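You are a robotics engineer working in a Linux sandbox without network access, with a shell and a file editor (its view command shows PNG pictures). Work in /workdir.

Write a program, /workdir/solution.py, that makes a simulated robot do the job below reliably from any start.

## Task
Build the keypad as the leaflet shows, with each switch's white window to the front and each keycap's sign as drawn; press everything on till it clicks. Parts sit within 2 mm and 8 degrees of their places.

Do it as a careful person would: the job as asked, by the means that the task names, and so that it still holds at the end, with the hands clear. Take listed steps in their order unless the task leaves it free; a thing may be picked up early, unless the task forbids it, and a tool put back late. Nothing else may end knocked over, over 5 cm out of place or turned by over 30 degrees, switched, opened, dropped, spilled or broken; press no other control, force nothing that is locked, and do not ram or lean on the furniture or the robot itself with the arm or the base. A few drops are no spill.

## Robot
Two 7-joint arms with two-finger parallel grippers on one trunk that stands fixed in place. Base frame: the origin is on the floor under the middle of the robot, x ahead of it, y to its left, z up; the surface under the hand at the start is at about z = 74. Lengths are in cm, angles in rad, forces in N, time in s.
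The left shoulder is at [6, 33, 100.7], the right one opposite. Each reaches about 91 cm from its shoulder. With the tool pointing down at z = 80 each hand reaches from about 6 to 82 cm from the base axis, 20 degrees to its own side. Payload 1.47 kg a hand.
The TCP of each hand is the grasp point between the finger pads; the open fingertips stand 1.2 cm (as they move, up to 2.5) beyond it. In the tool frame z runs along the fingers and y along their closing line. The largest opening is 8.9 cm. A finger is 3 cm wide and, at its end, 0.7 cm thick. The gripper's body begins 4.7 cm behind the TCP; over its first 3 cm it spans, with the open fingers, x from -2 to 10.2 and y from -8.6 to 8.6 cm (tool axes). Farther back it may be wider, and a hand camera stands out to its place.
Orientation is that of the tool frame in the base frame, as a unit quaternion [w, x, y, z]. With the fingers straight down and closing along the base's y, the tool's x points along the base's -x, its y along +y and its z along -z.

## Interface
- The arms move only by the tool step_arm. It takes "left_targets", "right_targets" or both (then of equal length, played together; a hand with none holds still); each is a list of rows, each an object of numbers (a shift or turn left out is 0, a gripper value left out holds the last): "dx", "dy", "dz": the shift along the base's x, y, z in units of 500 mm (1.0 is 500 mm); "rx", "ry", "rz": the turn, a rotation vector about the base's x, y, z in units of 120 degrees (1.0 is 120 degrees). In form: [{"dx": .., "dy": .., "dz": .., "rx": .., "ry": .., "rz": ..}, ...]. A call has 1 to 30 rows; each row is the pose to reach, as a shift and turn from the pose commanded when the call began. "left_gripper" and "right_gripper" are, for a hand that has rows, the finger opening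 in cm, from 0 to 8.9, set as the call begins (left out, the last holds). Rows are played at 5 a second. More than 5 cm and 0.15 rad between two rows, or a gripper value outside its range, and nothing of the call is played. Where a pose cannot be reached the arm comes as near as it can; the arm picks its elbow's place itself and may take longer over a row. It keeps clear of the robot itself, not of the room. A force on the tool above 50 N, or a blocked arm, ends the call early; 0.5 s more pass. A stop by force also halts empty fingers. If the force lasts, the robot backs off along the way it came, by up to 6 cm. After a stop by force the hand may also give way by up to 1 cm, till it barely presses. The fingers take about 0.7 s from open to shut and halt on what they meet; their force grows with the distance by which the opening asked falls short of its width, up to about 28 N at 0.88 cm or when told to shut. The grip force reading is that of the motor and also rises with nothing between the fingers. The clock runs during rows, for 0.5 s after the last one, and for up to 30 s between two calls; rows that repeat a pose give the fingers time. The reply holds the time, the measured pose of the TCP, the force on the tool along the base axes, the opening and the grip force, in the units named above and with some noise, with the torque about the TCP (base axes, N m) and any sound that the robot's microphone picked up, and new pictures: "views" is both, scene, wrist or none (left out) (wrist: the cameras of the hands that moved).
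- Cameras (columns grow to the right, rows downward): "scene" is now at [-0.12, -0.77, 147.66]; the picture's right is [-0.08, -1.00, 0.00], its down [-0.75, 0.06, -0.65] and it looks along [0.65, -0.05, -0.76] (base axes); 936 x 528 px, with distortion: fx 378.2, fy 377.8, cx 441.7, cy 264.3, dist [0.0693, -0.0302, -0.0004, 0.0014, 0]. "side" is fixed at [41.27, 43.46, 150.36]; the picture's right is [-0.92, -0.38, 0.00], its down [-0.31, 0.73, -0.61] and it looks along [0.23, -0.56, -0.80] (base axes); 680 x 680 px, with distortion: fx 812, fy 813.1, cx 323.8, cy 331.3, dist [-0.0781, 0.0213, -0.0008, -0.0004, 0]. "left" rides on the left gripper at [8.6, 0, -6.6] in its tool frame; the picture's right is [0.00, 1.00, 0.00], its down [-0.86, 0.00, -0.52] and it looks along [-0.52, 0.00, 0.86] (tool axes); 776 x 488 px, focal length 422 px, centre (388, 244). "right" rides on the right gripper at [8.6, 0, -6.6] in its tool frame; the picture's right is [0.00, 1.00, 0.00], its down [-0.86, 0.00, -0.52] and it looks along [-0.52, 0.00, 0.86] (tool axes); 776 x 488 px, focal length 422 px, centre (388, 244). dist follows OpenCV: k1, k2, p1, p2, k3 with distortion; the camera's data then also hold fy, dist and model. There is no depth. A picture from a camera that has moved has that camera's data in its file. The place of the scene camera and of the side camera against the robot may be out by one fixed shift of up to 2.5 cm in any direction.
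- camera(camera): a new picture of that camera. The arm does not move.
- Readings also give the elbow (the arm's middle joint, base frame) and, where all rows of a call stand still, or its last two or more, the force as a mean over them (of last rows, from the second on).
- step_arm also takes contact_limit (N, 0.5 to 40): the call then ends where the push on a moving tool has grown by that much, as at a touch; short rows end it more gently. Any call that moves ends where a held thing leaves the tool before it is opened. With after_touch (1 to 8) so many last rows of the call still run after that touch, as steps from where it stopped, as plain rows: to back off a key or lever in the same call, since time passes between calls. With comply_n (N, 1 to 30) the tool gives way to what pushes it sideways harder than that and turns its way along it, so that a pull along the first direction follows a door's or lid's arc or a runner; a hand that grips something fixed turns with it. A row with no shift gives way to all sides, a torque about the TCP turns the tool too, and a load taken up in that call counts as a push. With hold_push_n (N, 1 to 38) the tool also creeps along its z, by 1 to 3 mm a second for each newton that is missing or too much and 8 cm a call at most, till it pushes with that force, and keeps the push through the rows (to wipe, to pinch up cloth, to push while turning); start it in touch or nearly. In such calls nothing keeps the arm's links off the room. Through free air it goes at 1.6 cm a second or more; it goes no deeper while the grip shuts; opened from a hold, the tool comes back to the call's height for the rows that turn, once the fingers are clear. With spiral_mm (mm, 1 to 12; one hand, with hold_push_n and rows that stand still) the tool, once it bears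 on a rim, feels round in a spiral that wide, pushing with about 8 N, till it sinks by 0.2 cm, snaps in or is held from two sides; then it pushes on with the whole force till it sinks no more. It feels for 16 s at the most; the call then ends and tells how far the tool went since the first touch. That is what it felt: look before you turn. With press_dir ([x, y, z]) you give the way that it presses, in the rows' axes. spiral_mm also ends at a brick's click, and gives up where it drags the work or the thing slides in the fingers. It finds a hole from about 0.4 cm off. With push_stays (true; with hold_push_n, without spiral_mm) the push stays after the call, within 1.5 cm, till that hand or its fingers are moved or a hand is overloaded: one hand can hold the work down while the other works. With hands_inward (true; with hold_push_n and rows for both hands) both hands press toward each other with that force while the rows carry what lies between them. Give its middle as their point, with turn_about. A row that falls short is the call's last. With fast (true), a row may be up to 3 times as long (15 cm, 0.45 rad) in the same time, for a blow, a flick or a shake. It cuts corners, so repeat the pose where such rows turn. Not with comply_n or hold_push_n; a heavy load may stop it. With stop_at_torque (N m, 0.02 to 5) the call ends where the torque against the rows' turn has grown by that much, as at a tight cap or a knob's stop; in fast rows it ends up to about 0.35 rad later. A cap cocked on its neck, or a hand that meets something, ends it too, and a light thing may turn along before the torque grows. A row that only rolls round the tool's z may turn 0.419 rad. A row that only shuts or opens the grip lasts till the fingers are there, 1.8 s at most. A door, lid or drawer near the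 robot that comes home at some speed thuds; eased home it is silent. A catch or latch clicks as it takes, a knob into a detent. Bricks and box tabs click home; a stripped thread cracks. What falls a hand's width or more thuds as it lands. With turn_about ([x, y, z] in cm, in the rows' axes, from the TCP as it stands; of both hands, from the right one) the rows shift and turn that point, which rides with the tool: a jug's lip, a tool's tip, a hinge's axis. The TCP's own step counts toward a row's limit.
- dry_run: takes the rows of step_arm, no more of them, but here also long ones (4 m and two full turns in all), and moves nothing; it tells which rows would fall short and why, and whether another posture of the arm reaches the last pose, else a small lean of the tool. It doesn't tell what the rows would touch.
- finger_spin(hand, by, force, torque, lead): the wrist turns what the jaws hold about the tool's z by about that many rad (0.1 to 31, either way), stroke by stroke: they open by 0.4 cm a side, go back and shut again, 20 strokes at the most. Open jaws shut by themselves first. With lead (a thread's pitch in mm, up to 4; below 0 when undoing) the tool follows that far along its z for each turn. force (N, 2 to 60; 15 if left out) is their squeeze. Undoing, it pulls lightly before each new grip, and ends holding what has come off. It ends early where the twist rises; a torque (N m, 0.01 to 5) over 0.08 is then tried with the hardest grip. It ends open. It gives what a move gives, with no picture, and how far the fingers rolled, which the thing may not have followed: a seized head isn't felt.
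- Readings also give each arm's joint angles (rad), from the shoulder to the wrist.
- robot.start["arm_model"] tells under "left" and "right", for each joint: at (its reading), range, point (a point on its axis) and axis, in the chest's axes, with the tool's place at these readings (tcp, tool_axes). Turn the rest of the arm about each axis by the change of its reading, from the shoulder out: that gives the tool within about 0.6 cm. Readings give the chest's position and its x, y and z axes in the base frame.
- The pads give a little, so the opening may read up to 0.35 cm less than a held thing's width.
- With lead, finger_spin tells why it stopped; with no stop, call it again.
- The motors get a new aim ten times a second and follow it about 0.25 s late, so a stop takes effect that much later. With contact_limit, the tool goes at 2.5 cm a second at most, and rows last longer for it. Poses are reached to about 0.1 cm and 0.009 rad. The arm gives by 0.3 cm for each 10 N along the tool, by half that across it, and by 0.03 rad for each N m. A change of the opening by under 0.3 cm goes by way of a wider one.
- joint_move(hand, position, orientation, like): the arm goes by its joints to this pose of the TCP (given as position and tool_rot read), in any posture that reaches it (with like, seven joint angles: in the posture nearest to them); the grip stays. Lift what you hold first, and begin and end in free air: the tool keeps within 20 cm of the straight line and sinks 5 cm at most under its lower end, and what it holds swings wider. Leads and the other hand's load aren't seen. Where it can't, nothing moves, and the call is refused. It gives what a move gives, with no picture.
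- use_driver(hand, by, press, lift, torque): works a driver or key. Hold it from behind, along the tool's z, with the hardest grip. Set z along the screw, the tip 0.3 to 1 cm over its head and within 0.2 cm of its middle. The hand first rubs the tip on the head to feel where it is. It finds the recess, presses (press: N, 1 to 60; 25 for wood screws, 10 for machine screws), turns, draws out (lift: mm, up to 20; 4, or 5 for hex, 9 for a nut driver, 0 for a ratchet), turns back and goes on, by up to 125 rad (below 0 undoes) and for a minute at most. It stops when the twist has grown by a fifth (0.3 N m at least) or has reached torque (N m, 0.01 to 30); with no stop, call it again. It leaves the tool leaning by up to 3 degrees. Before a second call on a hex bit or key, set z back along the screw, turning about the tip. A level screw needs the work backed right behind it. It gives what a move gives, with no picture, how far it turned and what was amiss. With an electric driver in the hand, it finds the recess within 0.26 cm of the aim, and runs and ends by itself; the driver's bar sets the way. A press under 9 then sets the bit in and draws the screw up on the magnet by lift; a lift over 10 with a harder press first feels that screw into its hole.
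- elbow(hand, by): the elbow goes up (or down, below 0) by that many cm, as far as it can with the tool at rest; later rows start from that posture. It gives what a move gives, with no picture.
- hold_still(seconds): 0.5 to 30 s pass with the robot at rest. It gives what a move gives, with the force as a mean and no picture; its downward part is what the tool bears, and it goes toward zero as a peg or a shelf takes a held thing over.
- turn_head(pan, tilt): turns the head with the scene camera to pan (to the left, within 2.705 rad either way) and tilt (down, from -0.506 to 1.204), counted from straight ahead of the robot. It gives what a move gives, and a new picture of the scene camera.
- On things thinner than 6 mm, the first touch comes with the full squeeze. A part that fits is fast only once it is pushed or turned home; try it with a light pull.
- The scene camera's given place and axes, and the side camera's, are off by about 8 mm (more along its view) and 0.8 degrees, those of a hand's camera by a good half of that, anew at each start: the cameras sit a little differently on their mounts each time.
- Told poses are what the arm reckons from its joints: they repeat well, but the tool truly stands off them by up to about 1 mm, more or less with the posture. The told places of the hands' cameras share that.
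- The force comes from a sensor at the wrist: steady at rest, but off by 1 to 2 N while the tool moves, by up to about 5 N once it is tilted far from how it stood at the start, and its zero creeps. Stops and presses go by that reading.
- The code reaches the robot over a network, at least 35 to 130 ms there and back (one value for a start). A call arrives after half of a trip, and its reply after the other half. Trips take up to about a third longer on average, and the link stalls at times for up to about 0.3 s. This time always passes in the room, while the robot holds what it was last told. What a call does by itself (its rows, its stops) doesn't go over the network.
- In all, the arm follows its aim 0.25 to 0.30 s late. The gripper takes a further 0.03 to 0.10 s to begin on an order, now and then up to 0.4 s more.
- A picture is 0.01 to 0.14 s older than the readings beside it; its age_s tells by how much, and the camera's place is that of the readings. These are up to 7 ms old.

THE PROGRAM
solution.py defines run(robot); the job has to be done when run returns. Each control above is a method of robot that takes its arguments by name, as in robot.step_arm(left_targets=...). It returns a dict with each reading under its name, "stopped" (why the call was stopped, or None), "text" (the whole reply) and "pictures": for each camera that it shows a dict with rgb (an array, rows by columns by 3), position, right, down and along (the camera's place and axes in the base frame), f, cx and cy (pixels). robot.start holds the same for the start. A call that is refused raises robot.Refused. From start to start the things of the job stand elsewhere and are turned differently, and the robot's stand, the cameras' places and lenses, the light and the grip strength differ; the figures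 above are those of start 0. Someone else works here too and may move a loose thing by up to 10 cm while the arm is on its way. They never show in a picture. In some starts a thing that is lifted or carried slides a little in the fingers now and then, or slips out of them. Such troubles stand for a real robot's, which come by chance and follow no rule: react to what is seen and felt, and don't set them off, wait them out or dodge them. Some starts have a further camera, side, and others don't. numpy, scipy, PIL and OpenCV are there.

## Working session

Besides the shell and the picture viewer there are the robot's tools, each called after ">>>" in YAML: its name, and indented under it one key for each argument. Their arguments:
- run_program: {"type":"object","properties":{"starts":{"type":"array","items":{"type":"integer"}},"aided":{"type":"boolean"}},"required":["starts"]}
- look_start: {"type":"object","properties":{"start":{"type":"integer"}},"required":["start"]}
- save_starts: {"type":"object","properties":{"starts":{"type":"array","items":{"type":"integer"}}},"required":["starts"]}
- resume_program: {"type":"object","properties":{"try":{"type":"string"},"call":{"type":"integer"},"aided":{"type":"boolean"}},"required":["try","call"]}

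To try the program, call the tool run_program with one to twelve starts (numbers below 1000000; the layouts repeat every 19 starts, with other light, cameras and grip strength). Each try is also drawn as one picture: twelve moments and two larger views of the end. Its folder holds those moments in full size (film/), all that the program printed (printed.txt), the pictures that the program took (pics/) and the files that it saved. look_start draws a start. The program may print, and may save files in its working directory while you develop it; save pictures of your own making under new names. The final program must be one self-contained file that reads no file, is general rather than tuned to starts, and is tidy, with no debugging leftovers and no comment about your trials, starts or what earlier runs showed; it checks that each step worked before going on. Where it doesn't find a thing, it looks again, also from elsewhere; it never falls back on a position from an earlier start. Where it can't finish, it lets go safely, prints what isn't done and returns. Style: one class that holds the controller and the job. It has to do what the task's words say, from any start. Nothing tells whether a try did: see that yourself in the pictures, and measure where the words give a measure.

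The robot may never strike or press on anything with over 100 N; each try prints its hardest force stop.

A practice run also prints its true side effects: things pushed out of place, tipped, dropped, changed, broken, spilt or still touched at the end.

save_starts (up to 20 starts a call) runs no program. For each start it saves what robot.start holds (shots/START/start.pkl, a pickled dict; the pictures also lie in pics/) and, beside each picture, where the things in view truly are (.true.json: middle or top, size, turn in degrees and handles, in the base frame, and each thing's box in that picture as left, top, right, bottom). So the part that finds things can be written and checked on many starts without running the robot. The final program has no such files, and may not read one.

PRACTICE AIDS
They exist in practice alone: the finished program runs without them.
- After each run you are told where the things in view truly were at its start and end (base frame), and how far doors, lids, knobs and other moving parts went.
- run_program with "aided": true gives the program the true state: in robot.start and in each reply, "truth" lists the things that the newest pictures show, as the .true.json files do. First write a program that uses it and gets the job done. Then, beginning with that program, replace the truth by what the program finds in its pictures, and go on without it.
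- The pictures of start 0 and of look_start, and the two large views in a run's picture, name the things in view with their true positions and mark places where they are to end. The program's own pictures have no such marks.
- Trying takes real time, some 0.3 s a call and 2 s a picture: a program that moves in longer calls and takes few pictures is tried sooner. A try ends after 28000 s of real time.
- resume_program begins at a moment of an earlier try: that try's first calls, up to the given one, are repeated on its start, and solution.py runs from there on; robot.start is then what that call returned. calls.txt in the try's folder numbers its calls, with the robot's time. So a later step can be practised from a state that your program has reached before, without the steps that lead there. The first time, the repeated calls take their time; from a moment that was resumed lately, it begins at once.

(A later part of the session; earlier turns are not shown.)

```bash
cd /workdir; cat src/f_robot.py
```

```text
# ---------------------------------------------------------------- the robot

TABLE = 74.0
EASY_POSTURE = [0.58, 0.4, -0.3, 1.36, 0.19, 1.64, -2.87]
OPEN = 8.9
TOLERANCE = [0.2, 0.2, 8 * DEG]


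class KeypadBuilder:
    """Finds the kit, then fills the body's seats in the leaflet's order.

    A step that does not work out raises RuntimeError.  The robot then frees its hands, looks
    again and plans anew.
    """

    def __init__(self, robot):
        self.robot, self.state, self.snaps = robot, robot.start, 0
        self.hands = [Record(name=name, side=side, held=None, parked=False, mount=np.zeros(6), gain=1)
                      for name, side in (("left", 1), ("right", -1))]
        for hand in self.hands:
            hand.camera = inverse(self.tool(hand)) @ self.camera_pose(robot.start["pictures"][hand.name])
        self.ground = np.full(MAP_SIZE, TABLE, "f4")
        self.obstacles = np.zeros(MAP_SIZE, "f4")
        self.body = self.tray = None
        self.fixtures, self.parts, self.failed_tools = [], [], []
        order = [(SWITCHES, place) for place in HOLES] + [(SCREENS, SCREEN_PLACE)]
        order += [(CAPS[k], HOLES[k]) for k in (3, 2, 1, 0, 7, 6, 5, 4)] + [(KNOBS, place) for place in SHAFTS]
        self.seats = [Record(kind=kind, own=shift([*place, kind.seat_height]), done=False) for kind, place in order]

    # ------------------------------------------------------------ moving

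    def call(self, control, **arguments):
        """Uses a control, and keeps count of the parts that snapped in and did not pop out again."""
        try:
            reply = getattr(self.robot, control)(**arguments)
        except self.robot.Refused as refusal:
            raise RuntimeError(f"{control} was refused: {refusal}") from refusal
        self.state = {**self.state, **reply}
        heard = " ".join(line for line in reply["text"].splitlines() if line.startswith("heard"))
        self.snaps += heard.count("snap") - heard.count("pop")

    def tool(self, hand):
        w, *vector = self.state[hand.name + "_tool_rot"]
        return shift(self.state[hand.name + "_position"]) @ turn(Rotation.from_quat([*vector, w]).as_rotvec())

    def force(self, hand):
        return np.array(self.state[hand.name + "_force"])

    def width(self, hand):
        return self.state[hand.name + "_gripper_width"]

    def play(self, hand, poses, opening=None, **options):
        """Moves through the poses; returns whether the hand got through them without a stop."""
        if opening is not None:
            options[hand.name + "_gripper"] = float(opening)
        for k in range(0, len(poses), 22):
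            start = self.tool(hand)
            steps = [difference(start, pose) / np.repeat([50, 120 * DEG], 3) for pose in poses[k:k + 22]]
            rows = [dict(zip(("dx", "dy", "dz", "rx", "ry", "rz"), step.tolist())) for step in steps]
            self.call("step_arm", **{hand.name + "_targets": rows}, **options)
            if hand.held and self.width(hand) < hand.held.grip.width - 0.5:
                self.forget(hand.held.part)
                hand.held = None
                raise RuntimeError("the part slipped out of the fingers")
            if self.state["stopped"] or "out of reach" in self.state["text"]:
                return False
        return True

    def go(self, hand, goal, stride, **options):
        return self.play(hand, route(hand.side, [self.tool(hand), goal], stride), **options)

    def set_fingers(self, hand, opening):
        self.play(hand, [self.tool(hand)], opening)

    def travel(self, hand, goal, opening=None):
        """Goes to a pose by the way that needs the least lift over the room."""
        start, width = self.tool(hand), self.width(hand)
        points = hand_points(*sorted([width, opening or width]))
        if hand.held:
            points = np.vstack([points, moved(hand.held.pose, hand.held.part.kind.shape.points)])
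        heights, ways = widened(self.heights(hand.held and hand.held.part), 0.6), []
        stride = 3.0 if hand.held else 4.5
        aside = (origin(start) + origin(goal)) / 2 - 9 * X
        for detour, vias in ((0, []), (2, [placed(start, origin(goal))]), (2, [placed(goal, origin(start))]),
                             (4, [placed(start, aside), placed(goal, aside)])):
            path = np.array([start, *route(hand.side, [start, *vias, goal], 1.0)])
            level = max((path[:, 2, 3] - clearance(heights, path, points)).max() + 0.9, path[:, 2, 3].min())
            corners = [shift(max(level - pose[2, 3], 0) * Z) @ pose for pose in (start, *vias, goal)]
            path = route(hand.side, [start, *corners, goal], stride)
            ways.append((level + detour + 50 * max(0.3 - posture(hand.side, np.array(path))[0].min(), 0), path))
        path = min(ways, key=first)[1]
        hand.parked = False
        arrived = self.play(hand, path + [goal], opening)
        if not arrived or length(difference(self.tool(hand), goal) * np.repeat([1, 10], 3)) > 0.8:
            raise RuntimeError(f"the {hand.name} hand did not get where it was sent")

    def park(self, hand):
        if not hand.parked:
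            self.travel(hand, shift([42, 33 * hand.side, TABLE + 29]) @ attitude(0.6 * hand.side, 0))
            hand.parked = True

    def make_room_for(self, hand):
        self.park(self.hands[hand.side > 0])

    def unwind(self, hand, pose):
        """Goes to a high pose by the joints, so that elbow and wrist are in an easy posture."""
        *vector, w = Rotation.from_matrix(pose[:3, :3]).as_quat().tolist()
        self.call("joint_move", hand=hand.name, position=origin(pose).tolist(), orientation=[w, *vector],
                  like=EASY_POSTURE)

    # ------------------------------------------------------------ seeing

    @staticmethod
    def camera_pose(picture):
        axes = np.column_stack([picture[name] for name in ("right", "down", "along")])
        return shift(picture["position"]) @ turn(Rotation.from_matrix(axes).as_rotvec())

    def look(self, hand):
        self.call("camera", camera=hand.name)
        picture = self.state["pictures"][hand.name]
        told = self.camera_pose(picture)
        view = Record(hand=hand, raw=picture["rgb"], f=picture["f"], told=told, width=self.width(hand),
                      centre=np.array([picture["cx"], picture["cy"]]) - 0.5, tool=told @ inverse(hand.camera))
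        return self.corrected(view)

    @staticmethod
    def corrected(view):
        """The view with its camera's mounting error and colour cast taken out."""
        view.pose, view.rgb = view.told @ nudged(SAME, view.hand.mount), view.raw.astype("f4") * view.hand.gain
        view.hidden = cover(view, [(shape, view.tool @ pose) for pose in finger_poses(view.width)
                                   for shape in (FINGER, KNUCKLE)])
        return view

    def look_at(self, hand, target, distance, winding):
        """Looks at a point from a free pose near that distance and winding of the wrist."""
        bearing = posture(hand.side, shift(target) @ attitude(0, 0))[2] - np.pi
        options = grid(np.arange(-6, 7) * 0.25, np.arange(-30, 21, 10) * DEG, [1, 1.2, 1.5])
        tools = []
        for aside, pitch, scale in options:
            tool = attitude(bearing + hand.side * (winding + aside), pitch)
            tools.append(shift(target - moved(tool @ hand.camera, distance * scale * Z)) @ tool)
        tools = np.array(tools)
        cost = strain(hand.side, tools) + abs(options - [0, 10 * DEG, 1]) @ [1, 1.5, 2]
        cost[clearance(widened(self.heights(), 1.5), tools, hand_points(0, OPEN)) < 4] = np.inf
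        if not np.isfinite(cost.min()):
            raise RuntimeError("there is no free place to look from")
        self.travel(hand, tools[np.argmin(cost)], None if hand.held else OPEN)
        return self.look(hand)

    def things(self, parts):
        """The posed models of the fixtures and these parts."""
        return ([(fixture.shape, fixture.pose) for fixture in self.fixtures]
                + [(part.kind.shape, part.pose) for part in parts])

    def heights(self, without=None):
        others = [part for part in self.parts if part is not without]
        return stamped(np.maximum(self.ground, self.obstacles), self.things(others))

    def floor(self):
        """The heights of everything that a part may lie on."""
        return stamped(self.ground, self.things([]))

    def lying_parts(self):
        return [part for part in self.parts if not any(hand.held and hand.held.part is part for hand in self.hands)]

    def riders(self, fixture):
        """The parts that sit on a fixture."""
        half = fixture.shape.points.max(0)[:2]
        return [part for part in self.lying_parts()
                if (abs(origin(inverse(fixture.pose) @ part.pose)[:2]) < half).all()]

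    def follow(self, fixture, view, radius=0):
        """Measures a fixture's pose anew, if need be searching that far round; its parts go with it."""
        riders = self.riders(fixture)
        things = [(fixture.shape, SAME)] + [(part.kind.shape, inverse(fixture.pose) @ part.pose) for part in riders]
        sigmas = [0.5, 0.5, 0.1, 0.002, 0.002, 0.05]
        pose, share = fit([view], things, fixture.pose, sigmas, (16, 6, 3, 2))
        if share < 0.55 and radius:
            seeds = [nudged(fixture.pose, np.r_[0, 0, 0, angle * Z]) for angle in np.arange(-9, 10) * 5 * DEG]
            pose = recognise(view, things, seeds, radius, sigmas)[1]
            pose, share = fit([view], things, pose, sigmas)
        log("   follow", "body" if fixture is self.body else "tray", difference(fixture.pose, pose), share)  #D
        if share < 0.45:
            return False
        pose = levelled(pose)
        for part in riders:
            part.pose = pose @ inverse(fixture.pose) @ part.pose
        fixture.pose = pose
        return True

    def survey(self):
        """Finds the body, calibrates the hand cameras on it, and maps the bench."""
        for ahead in (48, 40, 56):
            views = [view for hand in self.hands for view in self.sweep(hand, ahead)]
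            for hand, own in zip(self.hands, (views[:2], views[4:6])):
                hand.mount, hand.gain = np.zeros(6), white_balance(np.vstack([view.raw for view in own]))
                hand.mount = mount_from_fingers(self.corrected(own[0]))
            downward = [self.corrected(view) for view in views[:2] + views[4:6]]
            score, body = self.find_fixture(BODY, downward, [ahead + 12, 0, TABLE + MAT_HEIGHT + BODY_HEIGHT])
            log("body", score, difference(SAME, body))  #D
            if score > 0.55:
                break
        else:
            raise RuntimeError("the keypad's body is not to be seen")
        self.body, measured = Record(shape=BODY, pose=body), []
        self.fixtures = [self.body]
        for hand in self.hands:
            self.make_room_for(hand)
            own = [view for view in downward if view.hand is hand]
            own += [self.look_at(hand, origin(body), 21, winding) for winding in (0.5, 2.0)]
            hand.mount, pose, shares = calibrate(own, hand.mount, body)
            log("calibrated", hand.name, hand.mount, difference(SAME, pose), shares)  #D
            measured.append(difference(SAME, pose) * [1, 1, 1, 0, 0, 1])
            views += own[2:]
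        self.body.pose = nudged(SAME, np.mean(measured, axis=0))
        self.map_bench([self.corrected(view) for view in views])

    def map_bench(self, views):
        """Finds the mat, the tray, the screen's holder, the parts and what is in the way."""
        downward, mat = views[:2] + views[4:6], self.body.pose[2, 3] - BODY_HEIGHT
        self.ground = stamped(np.full(MAP_SIZE, mat - MAT_HEIGHT, "f4"), [find_mat(downward, self.body.pose)])
        self.fixtures = [self.body]
        for shape, height in ((TRAY, TRAY_HEIGHT), (HOLDER, 0.95)):
            score, pose = self.find_fixture(shape, downward, [*origin(self.body.pose)[:2], mat + height])
            log("fixture", score, difference(SAME, pose))  #D
            if score > 0.55:
                self.fixtures.append(Record(shape=shape, pose=pose))
        self.tray = next((fixture for fixture in self.fixtures if fixture.shape is TRAY), None)
        self.map_obstacles(views[:8])
        self.notice(downward, thorough=False)
        self.notice(views, thorough=True)
        self.map_obstacles(views[:8])

    def map_obstacles(self, views):
        """Maps from stereo pairs whatever is not part of the kit."""
        views = [masked(view, self.things(self.parts)) for view in views]
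        self.obstacles = obstacle_map(np.vstack(list(map(stereo, views[::2], views[1::2]))), self.floor())

    def sweep(self, hand, ahead):
        """Two stereo pairs from high up: one looking down, one looking ahead."""
        views = []
        for aside, pitch in ((12, 12), (19, 12), (17, -22), (11, -22)):
            tool = attitude(0.1 * hand.side, pitch * DEG)
            tool = shift([ahead, aside * hand.side, TABLE + 36] - origin(tool @ hand.camera)) @ tool
            if views:
                self.travel(hand, tool, OPEN)
            else:
                self.unwind(hand, tool)
                self.play(hand, [tool], OPEN)
            views.append(self.look(hand))
        return views

    @staticmethod
    def find_fixture(shape, views, near):
        seeds, best = turned_about([SAME], near, 48), (0.0, SAME)
        for view in views:
            if best[0] < 0.8:
                found = recognise(view, [(shape, SAME)], seeds, 30, [0.5, 0.5, 0.3, 0.003, 0.003, 0.1])
                best = max(best, found, key=first)
        return best[0], levelled(best[1])

    def notice(self, views, thorough):
        """Searches the views for the parts that are not known yet; the surest finds come first."""
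        floor, room = self.floor(), self.heights()
        for kinds in (KINDS[:-1], [KNOBS]):
            found = []
            for view, least in [*product(views, [0.8]), (None, 0.5)]:
                found += self.candidates(view, kinds, floor, room, thorough) if view else []
                for rank, score, pose, kind in sorted(found, key=first, reverse=True):
                    if rank > least and score > 0.58 and self.missing(kind) and self.is_vacant(moved(pose, kind.shape.middle)):
                        log("   noticed", kind.name, score, difference(SAME, pose))  #D
                        self.parts.append(Record(kind=kind, pose=pose, seated=False))
                        patch = widened(stamped(np.zeros_like(floor), [(kind.shape, pose)]), 1.3)
                        self.obstacles[self.obstacles < patch + 1.5] = 0

    def candidates(self, view, kinds, floor, room, thorough):
        """What in a view may be a missing part: rank, score, pose and kind."""
        kinds = [kind for kind in kinds if self.missing(kind)]
        if not kinds:
            return
        levels = np.arange(floor.max(), floor.min() - 0.1, -0.1)
        view = masked(view, [(part.kind.shape, part.pose) for part in self.lying_parts()])
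< truncated lines 285-393 >
...ke those that did not work."""
        costs = np.zeros((2, len(tools)))
        for hand, failed in self.failed_tools:
            apart = length((tools - failed)[:, :3].reshape(-1, 12) * ([3, 3, 3, 0.7] * 3))
            costs[int(hand.side < 0)] += 2 * np.exp(-apart ** 2)
        return costs

    @staticmethod
    def place_on(base, own):
        return Record(base=base, own=own, pose=base.pose @ own if base else own)

    def resting_places(self, kind, without, upright):
        """Where a part can be put down between two grasps: in the tray, or on the free mat."""
        places, poses = [], [] if upright else kind.others
        if kind is SWITCHES and self.tray:
            for pocket in POCKETS:
                at = moved(self.tray.pose, [*pocket, 0])
                if self.is_vacant(at):
                    places += [self.place_on(self.tray, own) for own in turned_about([SAME], [*pocket, 0], 4)]
            poses = [pose for pose in poses if abs(pose[2, 2]) < 0.5 and abs(pose[2, :2]).min() < 0.1]
        elif upright:
            poses = [kind.rest]
        mat = np.median(self.ground[self.ground > self.ground.min()])
        uneven = abs(self.heights(without) - mat) > 0.05
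        room = ndimage.distance_transform_edt(~uneven[::3, ::3]) * 3 * CELL
        spots = MAP_CORNER + grid(*map(np.arange, room.shape)) * 3 * CELL
        reach = np.maximum(*[length(spots - SHOULDER[:2] * [1, side]) for side in (1, -1)])
        spot = spots[np.argmin(np.maximum(reach - 66, 0) - 3 * np.minimum(room.ravel(), 4.5) + 0.01 * reach)]
        return places + [self.place_on(None, pose) for pose in turned_about(poses, [*spot, mat], 4)]

    # ------------------------------------------------------------ handling

    def settle_at(self, hand, goal):
        """Feels its way down to a pose and makes up for what the arm fell short by."""
        self.go(hand, goal, 0.5, contact_limit=4)
        for _ in range(2):
            off = difference(self.tool(hand), goal)
            log("      settle", -off)  #D
            if self.state["stopped"] or abs(off[:3]).max() < 0.08:
                break
            self.play(hand, [nudged(self.tool(hand), 0.7 * off)], contact_limit=4)
        return self.tool(hand)[2, 3] < goal[2, 3] + 0.18

    def take(self, leg):
        """Picks up the leg's part; returns False if it lies otherwise than planned."""
        hand, part = leg.hand, leg.part
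        self.make_room_for(hand)
        self.travel(hand, raised(part.pose @ leg.grasp, 3.0), leg.grip.opening)
        view, planned = self.look(hand), part.pose
        if self.tray and any(rider is part for rider in self.riders(self.tray)):
            self.follow(self.tray, view)
        score, pose = self.check(part, view, self.floor())
        change = difference(planned, pose)
        log("   seen", score, change)  #D
        if score < 0.45:
            raise RuntimeError(f"the {part.kind.name} is not where it was")
        part.pose = pose
        if length(change[:3]) > 0.35 or length(change[3:]) > 7 * DEG:
            return False
        tool = pose @ leg.grasp
        self.go(hand, raised(tool, 1.6), 1.5)
        if not self.settle_at(hand, tool):
            raise RuntimeError(f"a finger met something beside the {part.kind.name}")
        held = inverse(self.tool(hand)) @ pose
        self.set_fingers(hand, 0)
        log("   gripped", self.width(hand), self.force(hand), difference(tool, self.tool(hand)))  #D
        if not leg.grip.width - 0.2 < self.width(hand) < leg.grip.widest + 0.1:
            self.set_fingers(hand, leg.grip.opening)
            raise RuntimeError(f"the fingers did not close properly on the {part.kind.name}")
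        held[1, 3] = inverse(leg.grasp)[1, 3]
        hand.held = Record(part=part, pose=held, grip=leg.grip)
        self.go(hand, shift(2.4 * Z) @ self.tool(hand), 0.8)
        return True

    def measure_hold(self, hand, view):
        """Finds how the part sits in the fingers, where it may have swung or slid."""
        held, best = hand.held, (0.0, SAME)
        for swing, slide in product((0, -0.3, 0.3, -0.6, 0.6), (0, 0.35)):
            if best[0] < 0.55:
                guess = view.tool @ nudged(held.pose, np.array([0, 0, slide, 0, swing, 0]))
                pose, share = fit([view], [(held.part.kind.shape, SAME)], guess,
                                  [0.12, 0.05, 0.12, 0.06, 0.08, 0.02], (20, 8, 3, 3, 2), view.tool)
                best = max(best, (share - 0.08 * bool(swing or slide), inverse(view.tool) @ pose), key=first)
        log("   in hand", best[0], difference(held.pose, best[1]), "w", self.width(hand))  #D
        if best[0] > 0.4:
            held.pose = best[1]
        return best[0] > 0.4

    def aim(self, hand, place):
        """Hovers over a place and measures the held part against it; returns the tool's goal."""
        held, kind = hand.held, hand.held.part.kind
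        hover = shift((kind.entry + 0.9) * Z)
        goal = self.place_on(place.base, place.own).pose @ inverse(held.pose)
        for _ in range(4):
            if length(difference(self.tool(hand), hover @ goal)[:3]) > 1.5:
                self.travel(hand, hover @ goal)
            else:
                self.go(hand, hover @ goal, 0.8)
            view = self.look(hand)
            if not self.measure_hold(hand, view) and place.base:
                raise RuntimeError(f"the {kind.name} does not sit in the fingers as it should")
            if place.base and not self.follow(place.base, masked(view, [(kind.shape, view.tool @ held.pose)])):
                raise RuntimeError(f"the place for the {kind.name} is not where it was")
            goal = self.place_on(place.base, place.own).pose @ inverse(held.pose)
            room = clearance(self.heights(held.part), goal[None], held.grip.points)[0]
            if place.base and (room < -0.2 or posture(hand.side, hover @ goal)[0] < 0.2):
                raise RuntimeError(f"the {kind.name} cannot be put in with this hold")
            off = difference(hover @ goal, view.tool)
            if length(off[:2]) < 0.35 and length(off[3:]) < 3 * DEG:
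                break
        return goal

    def press(self, hand, goal, entry, push):
        """Lowers the tool toward its goal till a part snaps or it pushes that hard, then eases off.

        In touch it gives way sideways and makes up for the arm's bending outward.  Returns how
        far above the goal the tool got.
        """
        rest, snaps, bent = self.force(hand), self.snaps, np.zeros(3)
        self.go(hand, shift((entry + 0.4) * Z) @ goal, 0.5)
        for _ in range(30):
            tool, force = self.tool(hand), self.force(hand) - rest
            above = tool[2, 3] - goal[2, 3]
            log("      press", difference(goal, tool), force, "CLICK" * (self.snaps > snaps))  #D
            if self.snaps > snaps or force[2] > push or above < -0.8:
                break
            if length(force) < 1.2 and above > entry - 0.1:
                self.play(hand, [shift((above - 0.25) * Z) @ goal])
            else:
                inward = unit(SHOULDER[:2] * [1, hand.side] - tool[:2, 3]) * 0.08 * (force[2] > 1.5)
                step = np.r_[0.05 * force[:2] + inward, -0.25]
                self.play(hand, [shift(step) @ tool])
                bent += step + origin(tool) - origin(self.tool(hand))
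        self.play(hand, [shift(-bent) @ self.tool(hand)])
        log("      eased", difference(goal, self.tool(hand)), self.force(hand) - rest, bent)  #D
        return above

    def put(self, hand, place):
        """Lowers the held part into its place, trying beside it if it stays on the rim, and lets go."""
        held, entry = hand.held, hand.held.part.kind.entry
        for aside in (0 * X, X, -X, Y, -Y):
            goal, snaps = shift(0.1 * aside) @ self.aim(hand, place), self.snaps
            above = self.press(hand, goal, entry, 7 if place.base is self.body else 2)
            if above < entry - 0.17 or self.snaps > snaps or not place.base:
                break
            self.go(hand, shift((entry + 0.9) * Z) @ goal, 0.5)
        else:
            raise RuntimeError(f"the {held.part.kind.name} would not go in")
        held.part.pose, hand.held = self.place_on(place.base, place.own).pose, None
        self.set_fingers(hand, held.grip.opening - 0.1)
        log("      let go", difference(goal, self.tool(hand)), self.force(hand), self.width(hand))  #D
        self.go(hand, raised(self.tool(hand), 3.0), 1.0)

    def set_down(self, hand, anywhere):
        """Puts the held part in the best place that its present grasp allows."""
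        held, kind = hand.held, hand.held.part.kind
        places = [place for upright in (True, False) for place in self.resting_places(kind, held.part, upright)
                  if not (anywhere and place.base)]
        poses = np.array([place.pose for place in places])
        tools = poses @ inverse(held.pose)
        cost = strain(hand.side, tools) + 3 * (1 + tools[:, 2, 2]) - poses[:, 2, 2]
        cost += 10 * np.maximum(-clearance(widened(self.heights(held.part), 0.1), tools, held.grip.points), 0)
        self.put(hand, places[np.argmin(cost)])

    def free_hands(self):
        for hand, anywhere in product(self.hands, (False, True)):
            if hand.held:
                with suppress(RuntimeError):
                    self.set_down(hand, anywhere)

    def thumb(self, part, push):
        """Presses on the top of a part with the shut fingertips."""
        tools = fingertip_poses(origin(part.pose) + part.kind.shape.points[:, 2].max() * Z)
        room = clearance(widened(self.heights(part), 0.1), tools, hand_points(0, 0))
        costs = np.array([strain(hand.side, tools) + hand.parked + 4 * (1 + tools[:, 2, 2])
                          + 8 * np.maximum(0.25 - room, 0) for hand in self.hands])
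        arm, best = np.unravel_index(np.argmin(costs), costs.shape)
        hand, hover = self.hands[arm], shift(2.5 * Z) @ tools[best]
        self.make_room_for(hand)
        self.travel(hand, hover, 0)
        was = origin(part.pose)
        self.follow(self.body, self.look(hand))
        self.press(hand, shift(origin(part.pose) - was) @ tools[best], part.kind.entry, push)
        self.go(hand, hover, 1.0)

    # ------------------------------------------------------------ the job

    def misfit(self, seat, pose):
        """How far a pose is from a seat: sideways, upward and in its turn."""
        off = difference(self.body.pose @ seat.own, pose)
        return np.array([length(off[:2]), off[2], tilt(pose) if seat.kind is KNOBS else length(off[3:])])

    def shows(self, view, seat, limits):
        """Whether the view shows the right part in a seat, within these limits of misfit."""
        pose, share = fit([view], [(seat.kind.shape, SAME)], self.body.pose @ seat.own,
                          [0.05, 0.05, 0.4, 0.05, 0.05, 0.1], (10, 5, 3, 2))
        log("   seat shows", seat.kind.name, share, self.misfit(seat, pose))  #D
        return share > 0.4 and (self.misfit(seat, pose) < limits).all()

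    def secure(self, seat, part):
        """Sees to it that the part standing in a seat has snapped in, and none beside it has popped."""
        seated = sorted((other for other in self.parts if other.seated),
                        key=lambda other: length(origin(other.pose) - origin(part.pose)))
        for target, push in [(part, 12), (part, 20), *product(seated[:3], [12]), (part, 28), (None, 0)]:
            if self.snaps > len(seated):
                break
            limits = [0.4, seat.kind.entry + 0.15, 20 * DEG] if target else TOLERANCE
            if not self.shows(self.overlook(origin(part.pose), 19, 0.6), seat, limits):
                self.forget(part)
                self.review(origin(part.pose))
                return
            if target:
                self.thumb(target, push)
        self.snaps = len(seated) + 1
        part.pose, part.seated, seat.done = self.body.pose @ seat.own, True, True

    def fill(self, seat):
        """Makes one move toward filling a seat."""
        self.free_hands()
        if not self.loose(seat.kind, self.parts):
            self.search_for(seat.kind)
        leg = self.plan(seat)
        try:
            if not self.take(leg):
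                return
            self.put(leg.hand, leg.end)
        except RuntimeError as trouble:
            print(f"{trouble}; looking again")
            log("TROUBLE", trouble)  #D
            self.back_off(leg.hand)
        for part in self.loose(seat.kind, self.lying_parts()):
            if (self.misfit(seat, part.pose) < [0.4, seat.kind.entry + 0.1, 20 * DEG]).all():
                self.secure(seat, part)

    def back_off(self, hand):
        """Leaves a pose that gave trouble, so that later plans shun it, and looks at the place."""
        tool = self.tool(hand)
        self.failed_tools.append((hand, tool))
        self.go(hand, raised(tool, 2.5), 1.0)
        self.review(np.r_[moved(tool, 2.4 * Z)[:2], TABLE + 1.5], 0.6 + 0.7 * ((len(self.failed_tools) - 1) % 3))

    def start_over(self, kind):
        """Forgets the loose parts of a kind and maps the bench anew."""
        self.free_hands()
        for part in self.loose(kind, self.lying_parts()):
            self.forget(part)
        self.overlook(origin(self.body.pose), 27, 0.6)
        for hand in self.hands:
            self.park(hand)
        self.map_bench([view for hand in self.hands for view in self.sweep(hand, self.body.pose[0, 3] - 15)])

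    def assemble(self):
        if not self.body:  #D
            self.survey()  #D
        #F self.survey()
        for seat in self.seats:
            if seat.done:  #D
                continue  #D
            checkpoint(self)  #D
            patience = 20
            while not seat.done and patience > 0:
                try:
                    patience -= 1
                    self.fill(seat)
                except RuntimeError as trouble:
                    print(f"{trouble}; mapping the bench again")
                    log("BIG TROUBLE", trouble)  #D
                    patience -= 4
                    with suppress(RuntimeError):
                        self.start_over(seat.kind)
            if not seat.done:
                raise RuntimeError(f"the {seat.kind.name} could not be fitted")
        view = self.overlook(origin(self.body.pose), 21, 0.6)
        for seat in self.seats[len(HOLES):]:
            seat.done = self.shows(view, seat, TOLERANCE)

    def build(self):
        try:
            self.assemble()
        except RuntimeError as trouble:
            print(trouble)
        self.free_hands()
        for hand in self.hands:
            with suppress(RuntimeError):
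                self.park(hand)
        left = [seat.kind.name for seat in self.seats if not seat.done]
        print("Not in place: " + ", ".join(left) if left else "The keypad is built.")


def run(robot):
    KeypadBuilder(robot).build()
```

```bash
cd /workdir; sed -n 283,395p src/f_robot.py
```

```text
        levels = np.arange(floor.max(), floor.min() - 0.1, -0.1)
        view = masked(view, [(part.kind.shape, part.pose) for part in self.lying_parts()])
        top = overhead(view, np.array([*view.pose[:2, 3] + 10 * view.pose[:2, 2], levels[-1] + 1.7]), 42, 5)
        for kind in kinds:
            count = self.missing(kind) + 3
            spots = blobs(top, kind.colour, 1.5 if kind is SWITCHES else 3, count)
            if kind is KNOBS:
                spots = np.vstack([discs(top, 5.5, count + 3), spots])
            for spot in spots:
                ray = np.array([on_level(top, spot, level + 0.9) for level in levels]) - 0.9 * Z
                at = ray[np.argmax(ray[:, 2] - 0.1 <= floor[cells(ray)])]
                at[2] = floor[cells(at)]
                sight = np.linspace(at + 4 * Z, origin(view.pose), 60)
                if (sight[:, 2] > room[cells(sight)]).all():
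                    score, pose = identify(view, kind, at, thorough or kind is SCREENS)
                    cut_off = not in_view(view, origin(pose), int(12 * kind.shape.radius))
                    yield score - 0.1 * cut_off, score, pose, kind

    @staticmethod
    def loose(kind, parts):
        return [part for part in parts if part.kind is kind and not part.seated]

    def forget(self, part):
        self.parts = [other for other in self.parts if other is not part]

    def missing(self, kind):
        return kind.count - sum(part.kind is kind for part in self.parts)

    def is_vacant(self, point):
        return all(length(moved(part.pose, part.kind.shape.middle) - point) > 1.3 for part in self.lying_parts())

    def overlook(self, target, distance, winding):
        """Looks at a place with the nearer hand and follows the fixtures that it sees."""
        hand = next((hand for hand in self.hands if hand.held), self.hands[int(target[1] < 0)])
        self.make_room_for(hand)
        view = self.look_at(hand, target, distance, winding)
        if hand.held:
            view = masked(view, [(hand.held.part.kind.shape, view.tool @ hand.held.pose)])
        for fixture in self.fixtures:
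            if in_view(view, origin(fixture.pose)):
                self.follow(fixture, view, 13)
        return view

    def review(self, target, winding=0.6):
        """Looks at a place, and brings all that is known about it up to date."""
        view, floor = self.overlook(target, 27, winding), self.floor()
        for part in self.lying_parts():
            if not part.seated and in_view(view, origin(part.pose)):
                score, pose = self.check(part, view, floor)
                if score > 0.5:
                    part.pose = pose
                else:
                    log("   gone", part.kind.name, score, origin(part.pose))  #D
                    self.forget(part)
        self.notice([view], thorough=True)

    @staticmethod
    def check(part, view, floor):
        at = moved(part.pose, part.kind.shape.middle)
        at[2] = floor[cells(at)]
        return identify(view, part.kind, at, True, [part.pose])

    def search_for(self, kind):
        """Looks over the bench from several sides until all parts of a kind are known."""
        places = [(0, 0), (-3, -14), (-3, 14), (-14, 0), (10, 0), (8, -22), (8, 22), (-14, -22), (-14, 22)]
        for winding, place in product((0.6, 2.0), places):
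            if not self.missing(kind):
                return
            with suppress(RuntimeError):
                self.review(origin(self.body.pose) + [*place, -BODY_HEIGHT], winding)

    # ------------------------------------------------------------ planning

    def plan(self, seat):
        """The next leg toward filling a seat: a part, a hand, a grasp and where to put the part."""
        kind = seat.kind
        parts = self.loose(kind, self.riders(self.body)) or self.loose(kind, self.parts)
        if not parts:
            raise RuntimeError(f"no {kind.name} is to be seen")
        upright = all(tilt(part.pose) < 0.2 for part in parts)
        steepest = (32 if upright else 64) * DEG
        own_costs = np.concatenate([one.costs for one in kind.grips])
        tools = np.vstack([one.tools for one in kind.grips])
        grips = [one for one in kind.grips for _ in one.costs]

        def judged(places, without):
            heights = self.heights(without)
            heights = widened(heights, 0.1), widened(heights, 0.3)
            for place in places:
                place.costs = grasp_costs(kind.grips, place.pose, heights, steepest)
                place.costs += self.bad_experience(place.pose @ tools)
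            return places

        alone = parts[0] if len(parts) == 1 else None
        sources = [source for part in parts for source in judged(
            [Record(part=part, turn=spin, pose=part.pose @ spin) for spin in kind.turns], part)]
        goals = judged([self.place_on(self.body, seat.own @ spin) for spin in kind.turns], alone)
        cost, source, arm, grasp, end = first_leg(own_costs, sources, goals, [])
        if cost > 3.5:
            stops = judged(self.resting_places(kind, alone, upright), alone)
            cost, source, arm, grasp, end = first_leg(own_costs, sources, goals, stops)
        if not np.isfinite(cost):
            raise RuntimeError(f"no hand can take the {kind.name} to its seat")
        log("plan", kind.name, self.hands[arm].name, "cost", cost, "from", origin(source.pose), "to", origin(end.pose),  #D
            "grasp", origin(tools[grasp]), "lean", tilt(tools[grasp] @ turn(np.pi * X)) / DEG, "own", own_costs[grasp])  #D
        end = self.place_on(end.base, end.own @ inverse(source.turn))
        return Record(part=source.part, hand=self.hands[arm], grip=grips[grasp],
                      grasp=source.turn @ tools[grasp], end=end)

    def bad_experience(self, tools):
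        """A cost for each arm on tool poses like those that did not work."""
        costs = np.zeros((2, len(tools)))
        for hand, failed in self.failed_tools:
```

```bash
cd /workdir; cat src/a_geometry.py src/b_parts.py
```

```text
"""Builds the keypad of the leaflet: switches, screen, two rows of keycaps, knobs.

Every part has a small polygon model.  The hand cameras find a part by comparing drawn models
with the picture and measure its pose by fitting the model's edges.  A planner picks the hand
and the grasp that suit both the part's pose and its seat, and each part is pressed till it clicks.
Lengths are in cm, forces in N, angles in rad; a pose is a 4 x 4 matrix.
"""
from contextlib import suppress
from itertools import product
from operator import itemgetter
from types import SimpleNamespace as Record

import cv2
import numpy as np
from scipy import ndimage
from scipy.spatial import ConvexHull, cKDTree
from scipy.spatial.transform import Rotation

X, Y, Z = np.eye(3)
SAME, DEG = np.eye(4), np.pi / 180
first = itemgetter(0)


# ---------------------------------------------------------------- poses

def shift(at):
    pose = np.eye(4)
    pose[:3, 3] = at
    return pose


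def turn(vector):
    pose = np.eye(4)
    pose[:3, :3] = cv2.Rodrigues(np.asarray(vector, float))[0]
    return pose


def inverse(pose):
    return np.linalg.inv(pose)


def moved(pose, points):
    return np.asarray(points) @ pose[:3, :3].T + pose[:3, 3]


def origin(pose):
    return pose[:3, 3]


def placed(pose, at):
    """The pose's orientation at another position."""
    return shift(at - origin(pose)) @ pose


def nudged(pose, step):
    """The pose shifted by step[:3] and turned about its own origin by step[3:]."""
    return placed(turn(step[3:6]) @ pose, origin(pose) + step[:3])


def levelled(pose):
    """The pose with only its turn about the vertical."""
    return shift(origin(pose)) @ turn(np.arctan2(pose[1, 0], pose[0, 0]) * Z)


def difference(start, goal):
    """The step that nudges one pose into the other."""
    spin = Rotation.from_matrix(goal[:3, :3] @ start[:3, :3].T).as_rotvec()
    return np.r_[origin(goal) - origin(start), spin]


def length(vectors):
    return np.linalg.norm(vectors, axis=-1)


def unit(vectors):
    return vectors / (length(vectors)[..., None] + 1e-9)


def tilt(pose):
    return np.arccos(np.clip(pose[2, 2], -1, 1))


def grid(*axes):
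    return np.stack(np.meshgrid(*axes, indexing="ij"), -1).reshape(-1, len(axes))


# ---------------------------------------------------------------- models

def outline(half_x, half_y, z, radius=0.0, x=0.0, y=0.0, steps=3):
    """A level rectangle with rounded corners."""
    corners = []
    for k, (sx, sy) in enumerate([(1, 1), (-1, 1), (-1, -1), (1, -1)]):
        for angle in np.linspace(k, k + 1, steps + 1 if radius else 1) * np.pi / 2:
            corners.append([x + sx * (half_x - radius) + radius * np.cos(angle),
                            y + sy * (half_y - radius) + radius * np.sin(angle), z])
    return np.array(corners)


def circle(radius, z, x=0.0, y=0.0, sides=20):
    angles = np.arange(sides) * 2 * np.pi / sides
    return np.c_[x + radius * np.cos(angles), y + radius * np.sin(angles), np.full(sides, z)]


def solid(low, high, colour, marks=(), side=None):
    """The faces between two outlines, then flat marks on them: (corners, colour, group)."""
    walls = [np.array([low[k - 1], low[k], high[k], high[k - 1]]) for k in range(len(low))]
    return ([(low, colour, "under"), (high, colour, "top")]
            + [(wall, side or colour, "side") for wall in walls]
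            + [(np.array(corners), paint, "mark") for corners, paint in marks])


def prism(ring, height, colour, marks=(), side=None):
    return solid(ring, ring + height * Z, colour, marks, side)


def model(*solids, spacing=0.12):
    """Joins convex solids that are stacked along z and samples their edges."""
    groups, faces, samples = {}, [], []
    for number, pieces in enumerate(solids):
        middle = np.vstack([pieces[0][0], pieces[1][0]]).mean(0)
        for corners, colour, name in pieces:
            group = groups.setdefault((colour, name, number), len(groups))
            centre, following = corners.mean(0), np.roll(corners, -1, 0)
            normal = unit(np.cross(corners - centre, following - centre).sum(0))
            for a, b in zip(corners, following):
                count = max(1, round(length(b - a) / spacing))
                samples += [(a + (b - a) * (k + 0.5) / count, unit(b - a), len(faces),
                             min(1.0, length(b - a) / spacing)) for k in range(count)]
            faces.append((corners, centre, normal * np.sign(normal @ (centre - middle)),
                          group, middle[2]))
    rings, centres, normals, group, level = zip(*faces)
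    spots, tangents, face, weight = map(np.array, zip(*samples))
    points, ends = np.vstack(rings), np.cumsum([len(ring) for ring in rings])
    return Record(points=points, spans=list(zip(np.r_[0, ends[:-1]], ends)),
                  centres=np.array(centres), normals=np.array(normals), group=np.array(group),
                  level=np.array(level), colours=np.array([key[0] for key in groups], float),
                  spots=spots, tangents=tangents, face=face, weight=weight,
                  middle=(points.min(0) + points.max(0)) / 2,
                  radius=length(np.ptp(points, axis=0)) / 2)


# ---------------------------------------------------------------- the kit
# A part's x points to the back of the keypad, its y to the left and its z up.

WHITE, BLACK, STEEL = (205, 202, 195), (30, 28, 28), (148, 150, 152)
ANY_SHADE = (0, 0, 0)
MAT_BLUE, BOARD_BLUE, STEM_RED = (108, 135, 158), (43, 73, 130), (135, 52, 48)

PLAY = [[(-0.355, 0.48), (-0.355, -0.48), (0.48, 0)]]
FORWARD = [[(-0.51, 0.42), (-0.51, -0.42), (0.02, 0)], [(0, 0.42), (0, -0.42), (0.52, 0)]]
EJECT = [[(-0.475, -0.1), (0.475, -0.1), (0, 0.47)],
         [(-0.475, -0.42), (0.475, -0.42), (0.475, -0.22), (-0.475, -0.22)]]
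SKIP = [[(-0.42, 0.4), (-0.42, -0.4), (0.23, 0)],
        [(0.26, -0.4), (0.445, -0.4), (0.445, 0.4), (0.26, 0.4)]]
ARROW = [[(-0.43, 0), (0.43, 0), (0, 0.51)],
         [(-0.145, -0.5), (0.145, -0.5), (0.145, 0), (-0.145, 0)]]

# The leaflet's keycaps, back row then front row, from the left: colour, sign, its way, ink.
KEYCAPS = {"blue keycap": ((45, 76, 130), FORWARD, -1, WHITE),
           "green keycap": ((52, 115, 65), PLAY, 1, WHITE),
           "purple keycap": ((94, 68, 130), FORWARD, 1, WHITE),
           "red keycap": ((150, 56, 51), EJECT, 1, WHITE),
           "white keycap": ((180, 180, 175), SKIP, -1, BLACK),
           "yellow keycap": ((165, 145, 50), SKIP, 1, BLACK),
           "orange keycap": ((180, 98, 47), ARROW, -1, WHITE),
           "pink keycap": ((180, 117, 146), ARROW, 1, BLACK)}
HOLES = list(product((0.2, -3.8), (4.8, 2.7, 0.6, -1.5)))
SHAFTS = [(0.2, -4.8), (-3.8, -4.8)]
SCREEN_PLACE = (4.105, 1.655)
POCKETS = list(product((3.0, -3.0), (4.8, 1.6, -1.6, -4.8)))
BODY_HEIGHT, TRAY_HEIGHT, MAT_HEIGHT, RAIL_HEIGHT = 1.7, 1.0, 0.7, 0.4


def body_model():
    grey, dark = (62, 64, 72), (15, 25, 15)
    marks = [(outline(0.722, 0.722, 0, 0, x, y), dark) for x, y in HOLES]
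    marks += [(outline(1.215, 2.22, 0, 0, *SCREEN_PLACE), WHITE),
              (outline(1.115, 2.12, 0, 0, *SCREEN_PLACE), grey),
              (outline(0.27, 0.72, 0, 0, SCREEN_PLACE[0] + 0.595, SCREEN_PLACE[1]), dark)]
    shafts = [piece for x, y in SHAFTS for piece in (prism(circle(0.585, 0, x, y, 6), 0.23, STEEL),
                                                     prism(circle(0.3, 0.23, x, y, 12), 1.02, STEEL))]
    return model(prism(outline(6.0, 6.8, -1.5, 0.65), 1.5, grey, marks, side=(45, 55, 70)),
                 *shafts, spacing=0.2)


def switch_model():
    def square(half, z):
        return outline(half, half, z, 0.06, steps=1)

    window = [(outline(0.17, 0.415, 0.65, 0, x=-0.535), WHITE),
              ([(-0.705, -0.415, 0.65), (-0.705, 0.415, 0.65), (-0.72, 0.415, 0.25),
                (-0.72, -0.415, 0.25)], WHITE)]
    cross = [(outline(*halves, 1.02), (95, 40, 36)) for halves in ((0.19, 0.06), (0.06, 0.19))]
    return model(prism(circle(0.19, -0.8, sides=8), 0.3, BLACK),
                 solid(square(0.6, -0.5), square(0.7, -0.3), BLACK),
                 prism(square(0.7, -0.3), 0.3, BLACK),
                 prism(square(0.785, 0), 0.03, BLACK),
                 solid(square(0.72, 0.03), outline(0.667, 0.638, 0.65, 0.06, steps=1), BLACK, window),
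                 prism(square(0.3, 0.65), 0.28, STEM_RED),
                 solid(square(0.3, 0.93), square(0.23, 1.02), STEM_RED, cross), spacing=0.08)


def keycap_model(colour, sign, way, ink):
    shoulder = outline(0.865, 0.865, 1.0, 0.14, steps=2)
    marks = [([(way * up, -way * right, 1.055) for right, up in piece], ink) for piece in sign]
    return model(solid(outline(0.89, 0.89, 0, 0.14, steps=2), shoulder, colour),
                 solid(shoulder, outline(0.81, 0.81, 1.055, 0.1, steps=2), colour, marks), spacing=0.08)


def screen_model():
    shoulder = outline(1.0, 2.0, 0.96, 0.11, steps=2)
    marks = [(outline(0.52, 1.645, 1.0, 0, x=-0.237), ANY_SHADE)]
    marks += [(circle(0.11, 1.0, 0.615, y, 8), STEEL) for y in (-0.45, -0.15, 0.15, 0.45)]
    return model(prism(outline(0.25, 0.7, -0.7, 0, x=0.595), 0.7, BLACK),
                 solid(shoulder - 0.96 * Z, shoulder, BOARD_BLUE),
                 solid(shoulder, outline(0.96, 1.96, 1.0, 0.11, steps=2), BOARD_BLUE, marks), spacing=0.1)


BODY = body_model()
TRAY = model(prism(outline(4.6, 6.5, -TRAY_HEIGHT, 0.4), TRAY_HEIGHT, WHITE,
                   [(outline(0.735, 0.735, 0, 0, x, y), (70, 72, 75)) for x, y in POCKETS]), spacing=0.2)
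HOLDER = model(prism(outline(1.2, 2.2, -0.95, 0.2), 0.95, WHITE,
                     [(outline(0.27, 0.73, 0, 0, x=0.59), (80, 80, 80))]))
SWITCH, SCREEN = switch_model(), screen_model()
KNOB = model(prism(circle(1.1, 0), 1.47, STEEL, side=ANY_SHADE), spacing=0.1)

# A finger's z points outward from its pad and its y from the tip toward the wrist.
FINGER = model(prism(outline(1.46, 1.91, 0, 0.3, y=2.045), 0.21, BLACK),
               prism(outline(1.5, 2.13, 0.21, 0.28, y=2.13), 0.51, BLACK),
               prism(outline(0.75, 2.65, 0.72, 0.7, y=3.35), 0.69, BLACK), spacing=0.2)
KNUCKLE = model(prism(outline(1.5, 1.7, 0.2, y=5.8), 1.9, BLACK),
                solid(outline(1.5, 1.4, 2.1, y=6.1), outline(1.5, 0.2, 5.0, y=7.3), BLACK), spacing=1.0)


def tip_depth(width):
    """How far the fingertips stand beyond the TCP at this opening."""
    return 2.46 - 5.83 + np.sqrt(5.83 ** 2 - (width / 2 - 0.8) ** 2)


def finger_poses(width):
    one = shift([0, width / 2, tip_depth(width)]) @ turn(-90 * DEG * X)
    return [one, turn(np.pi * Z) @ one]


def lying(shape, down):
    """The model's pose on level ground, over the origin, with that direction downward."""
    axis = np.cross(down, -Z)
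    pose = turn(np.arccos(np.clip(-down[2], -1, 1)) * (unit(axis) if length(axis) > 1e-4 else X))
    return shift([*-moved(pose, shape.middle)[:2], -moved(pose, shape.points)[:, 2].min()]) @ pose


def stable_poses(shape):
    """All ways in which the model can lie."""
    points = shape.points - shape.centres.mean(0) * Z * 0.5 - shape.middle * Z * 0.5
    downs = []
    for *down, offset in sorted(ConvexHull(points).equations.tolist(), key=lambda face: -face[3]):
        rocked = unit(np.array(down) + 0.04 * grid(*[(-1, 0, 1)] * 3))
        steady = (rocked @ points.T).max(1).min() > -offset - 1e-3
        if steady and all(other @ down < 0.96 for other in downs):
            downs.append(np.array(down))
    return [lying(shape, down) for down in downs]
```

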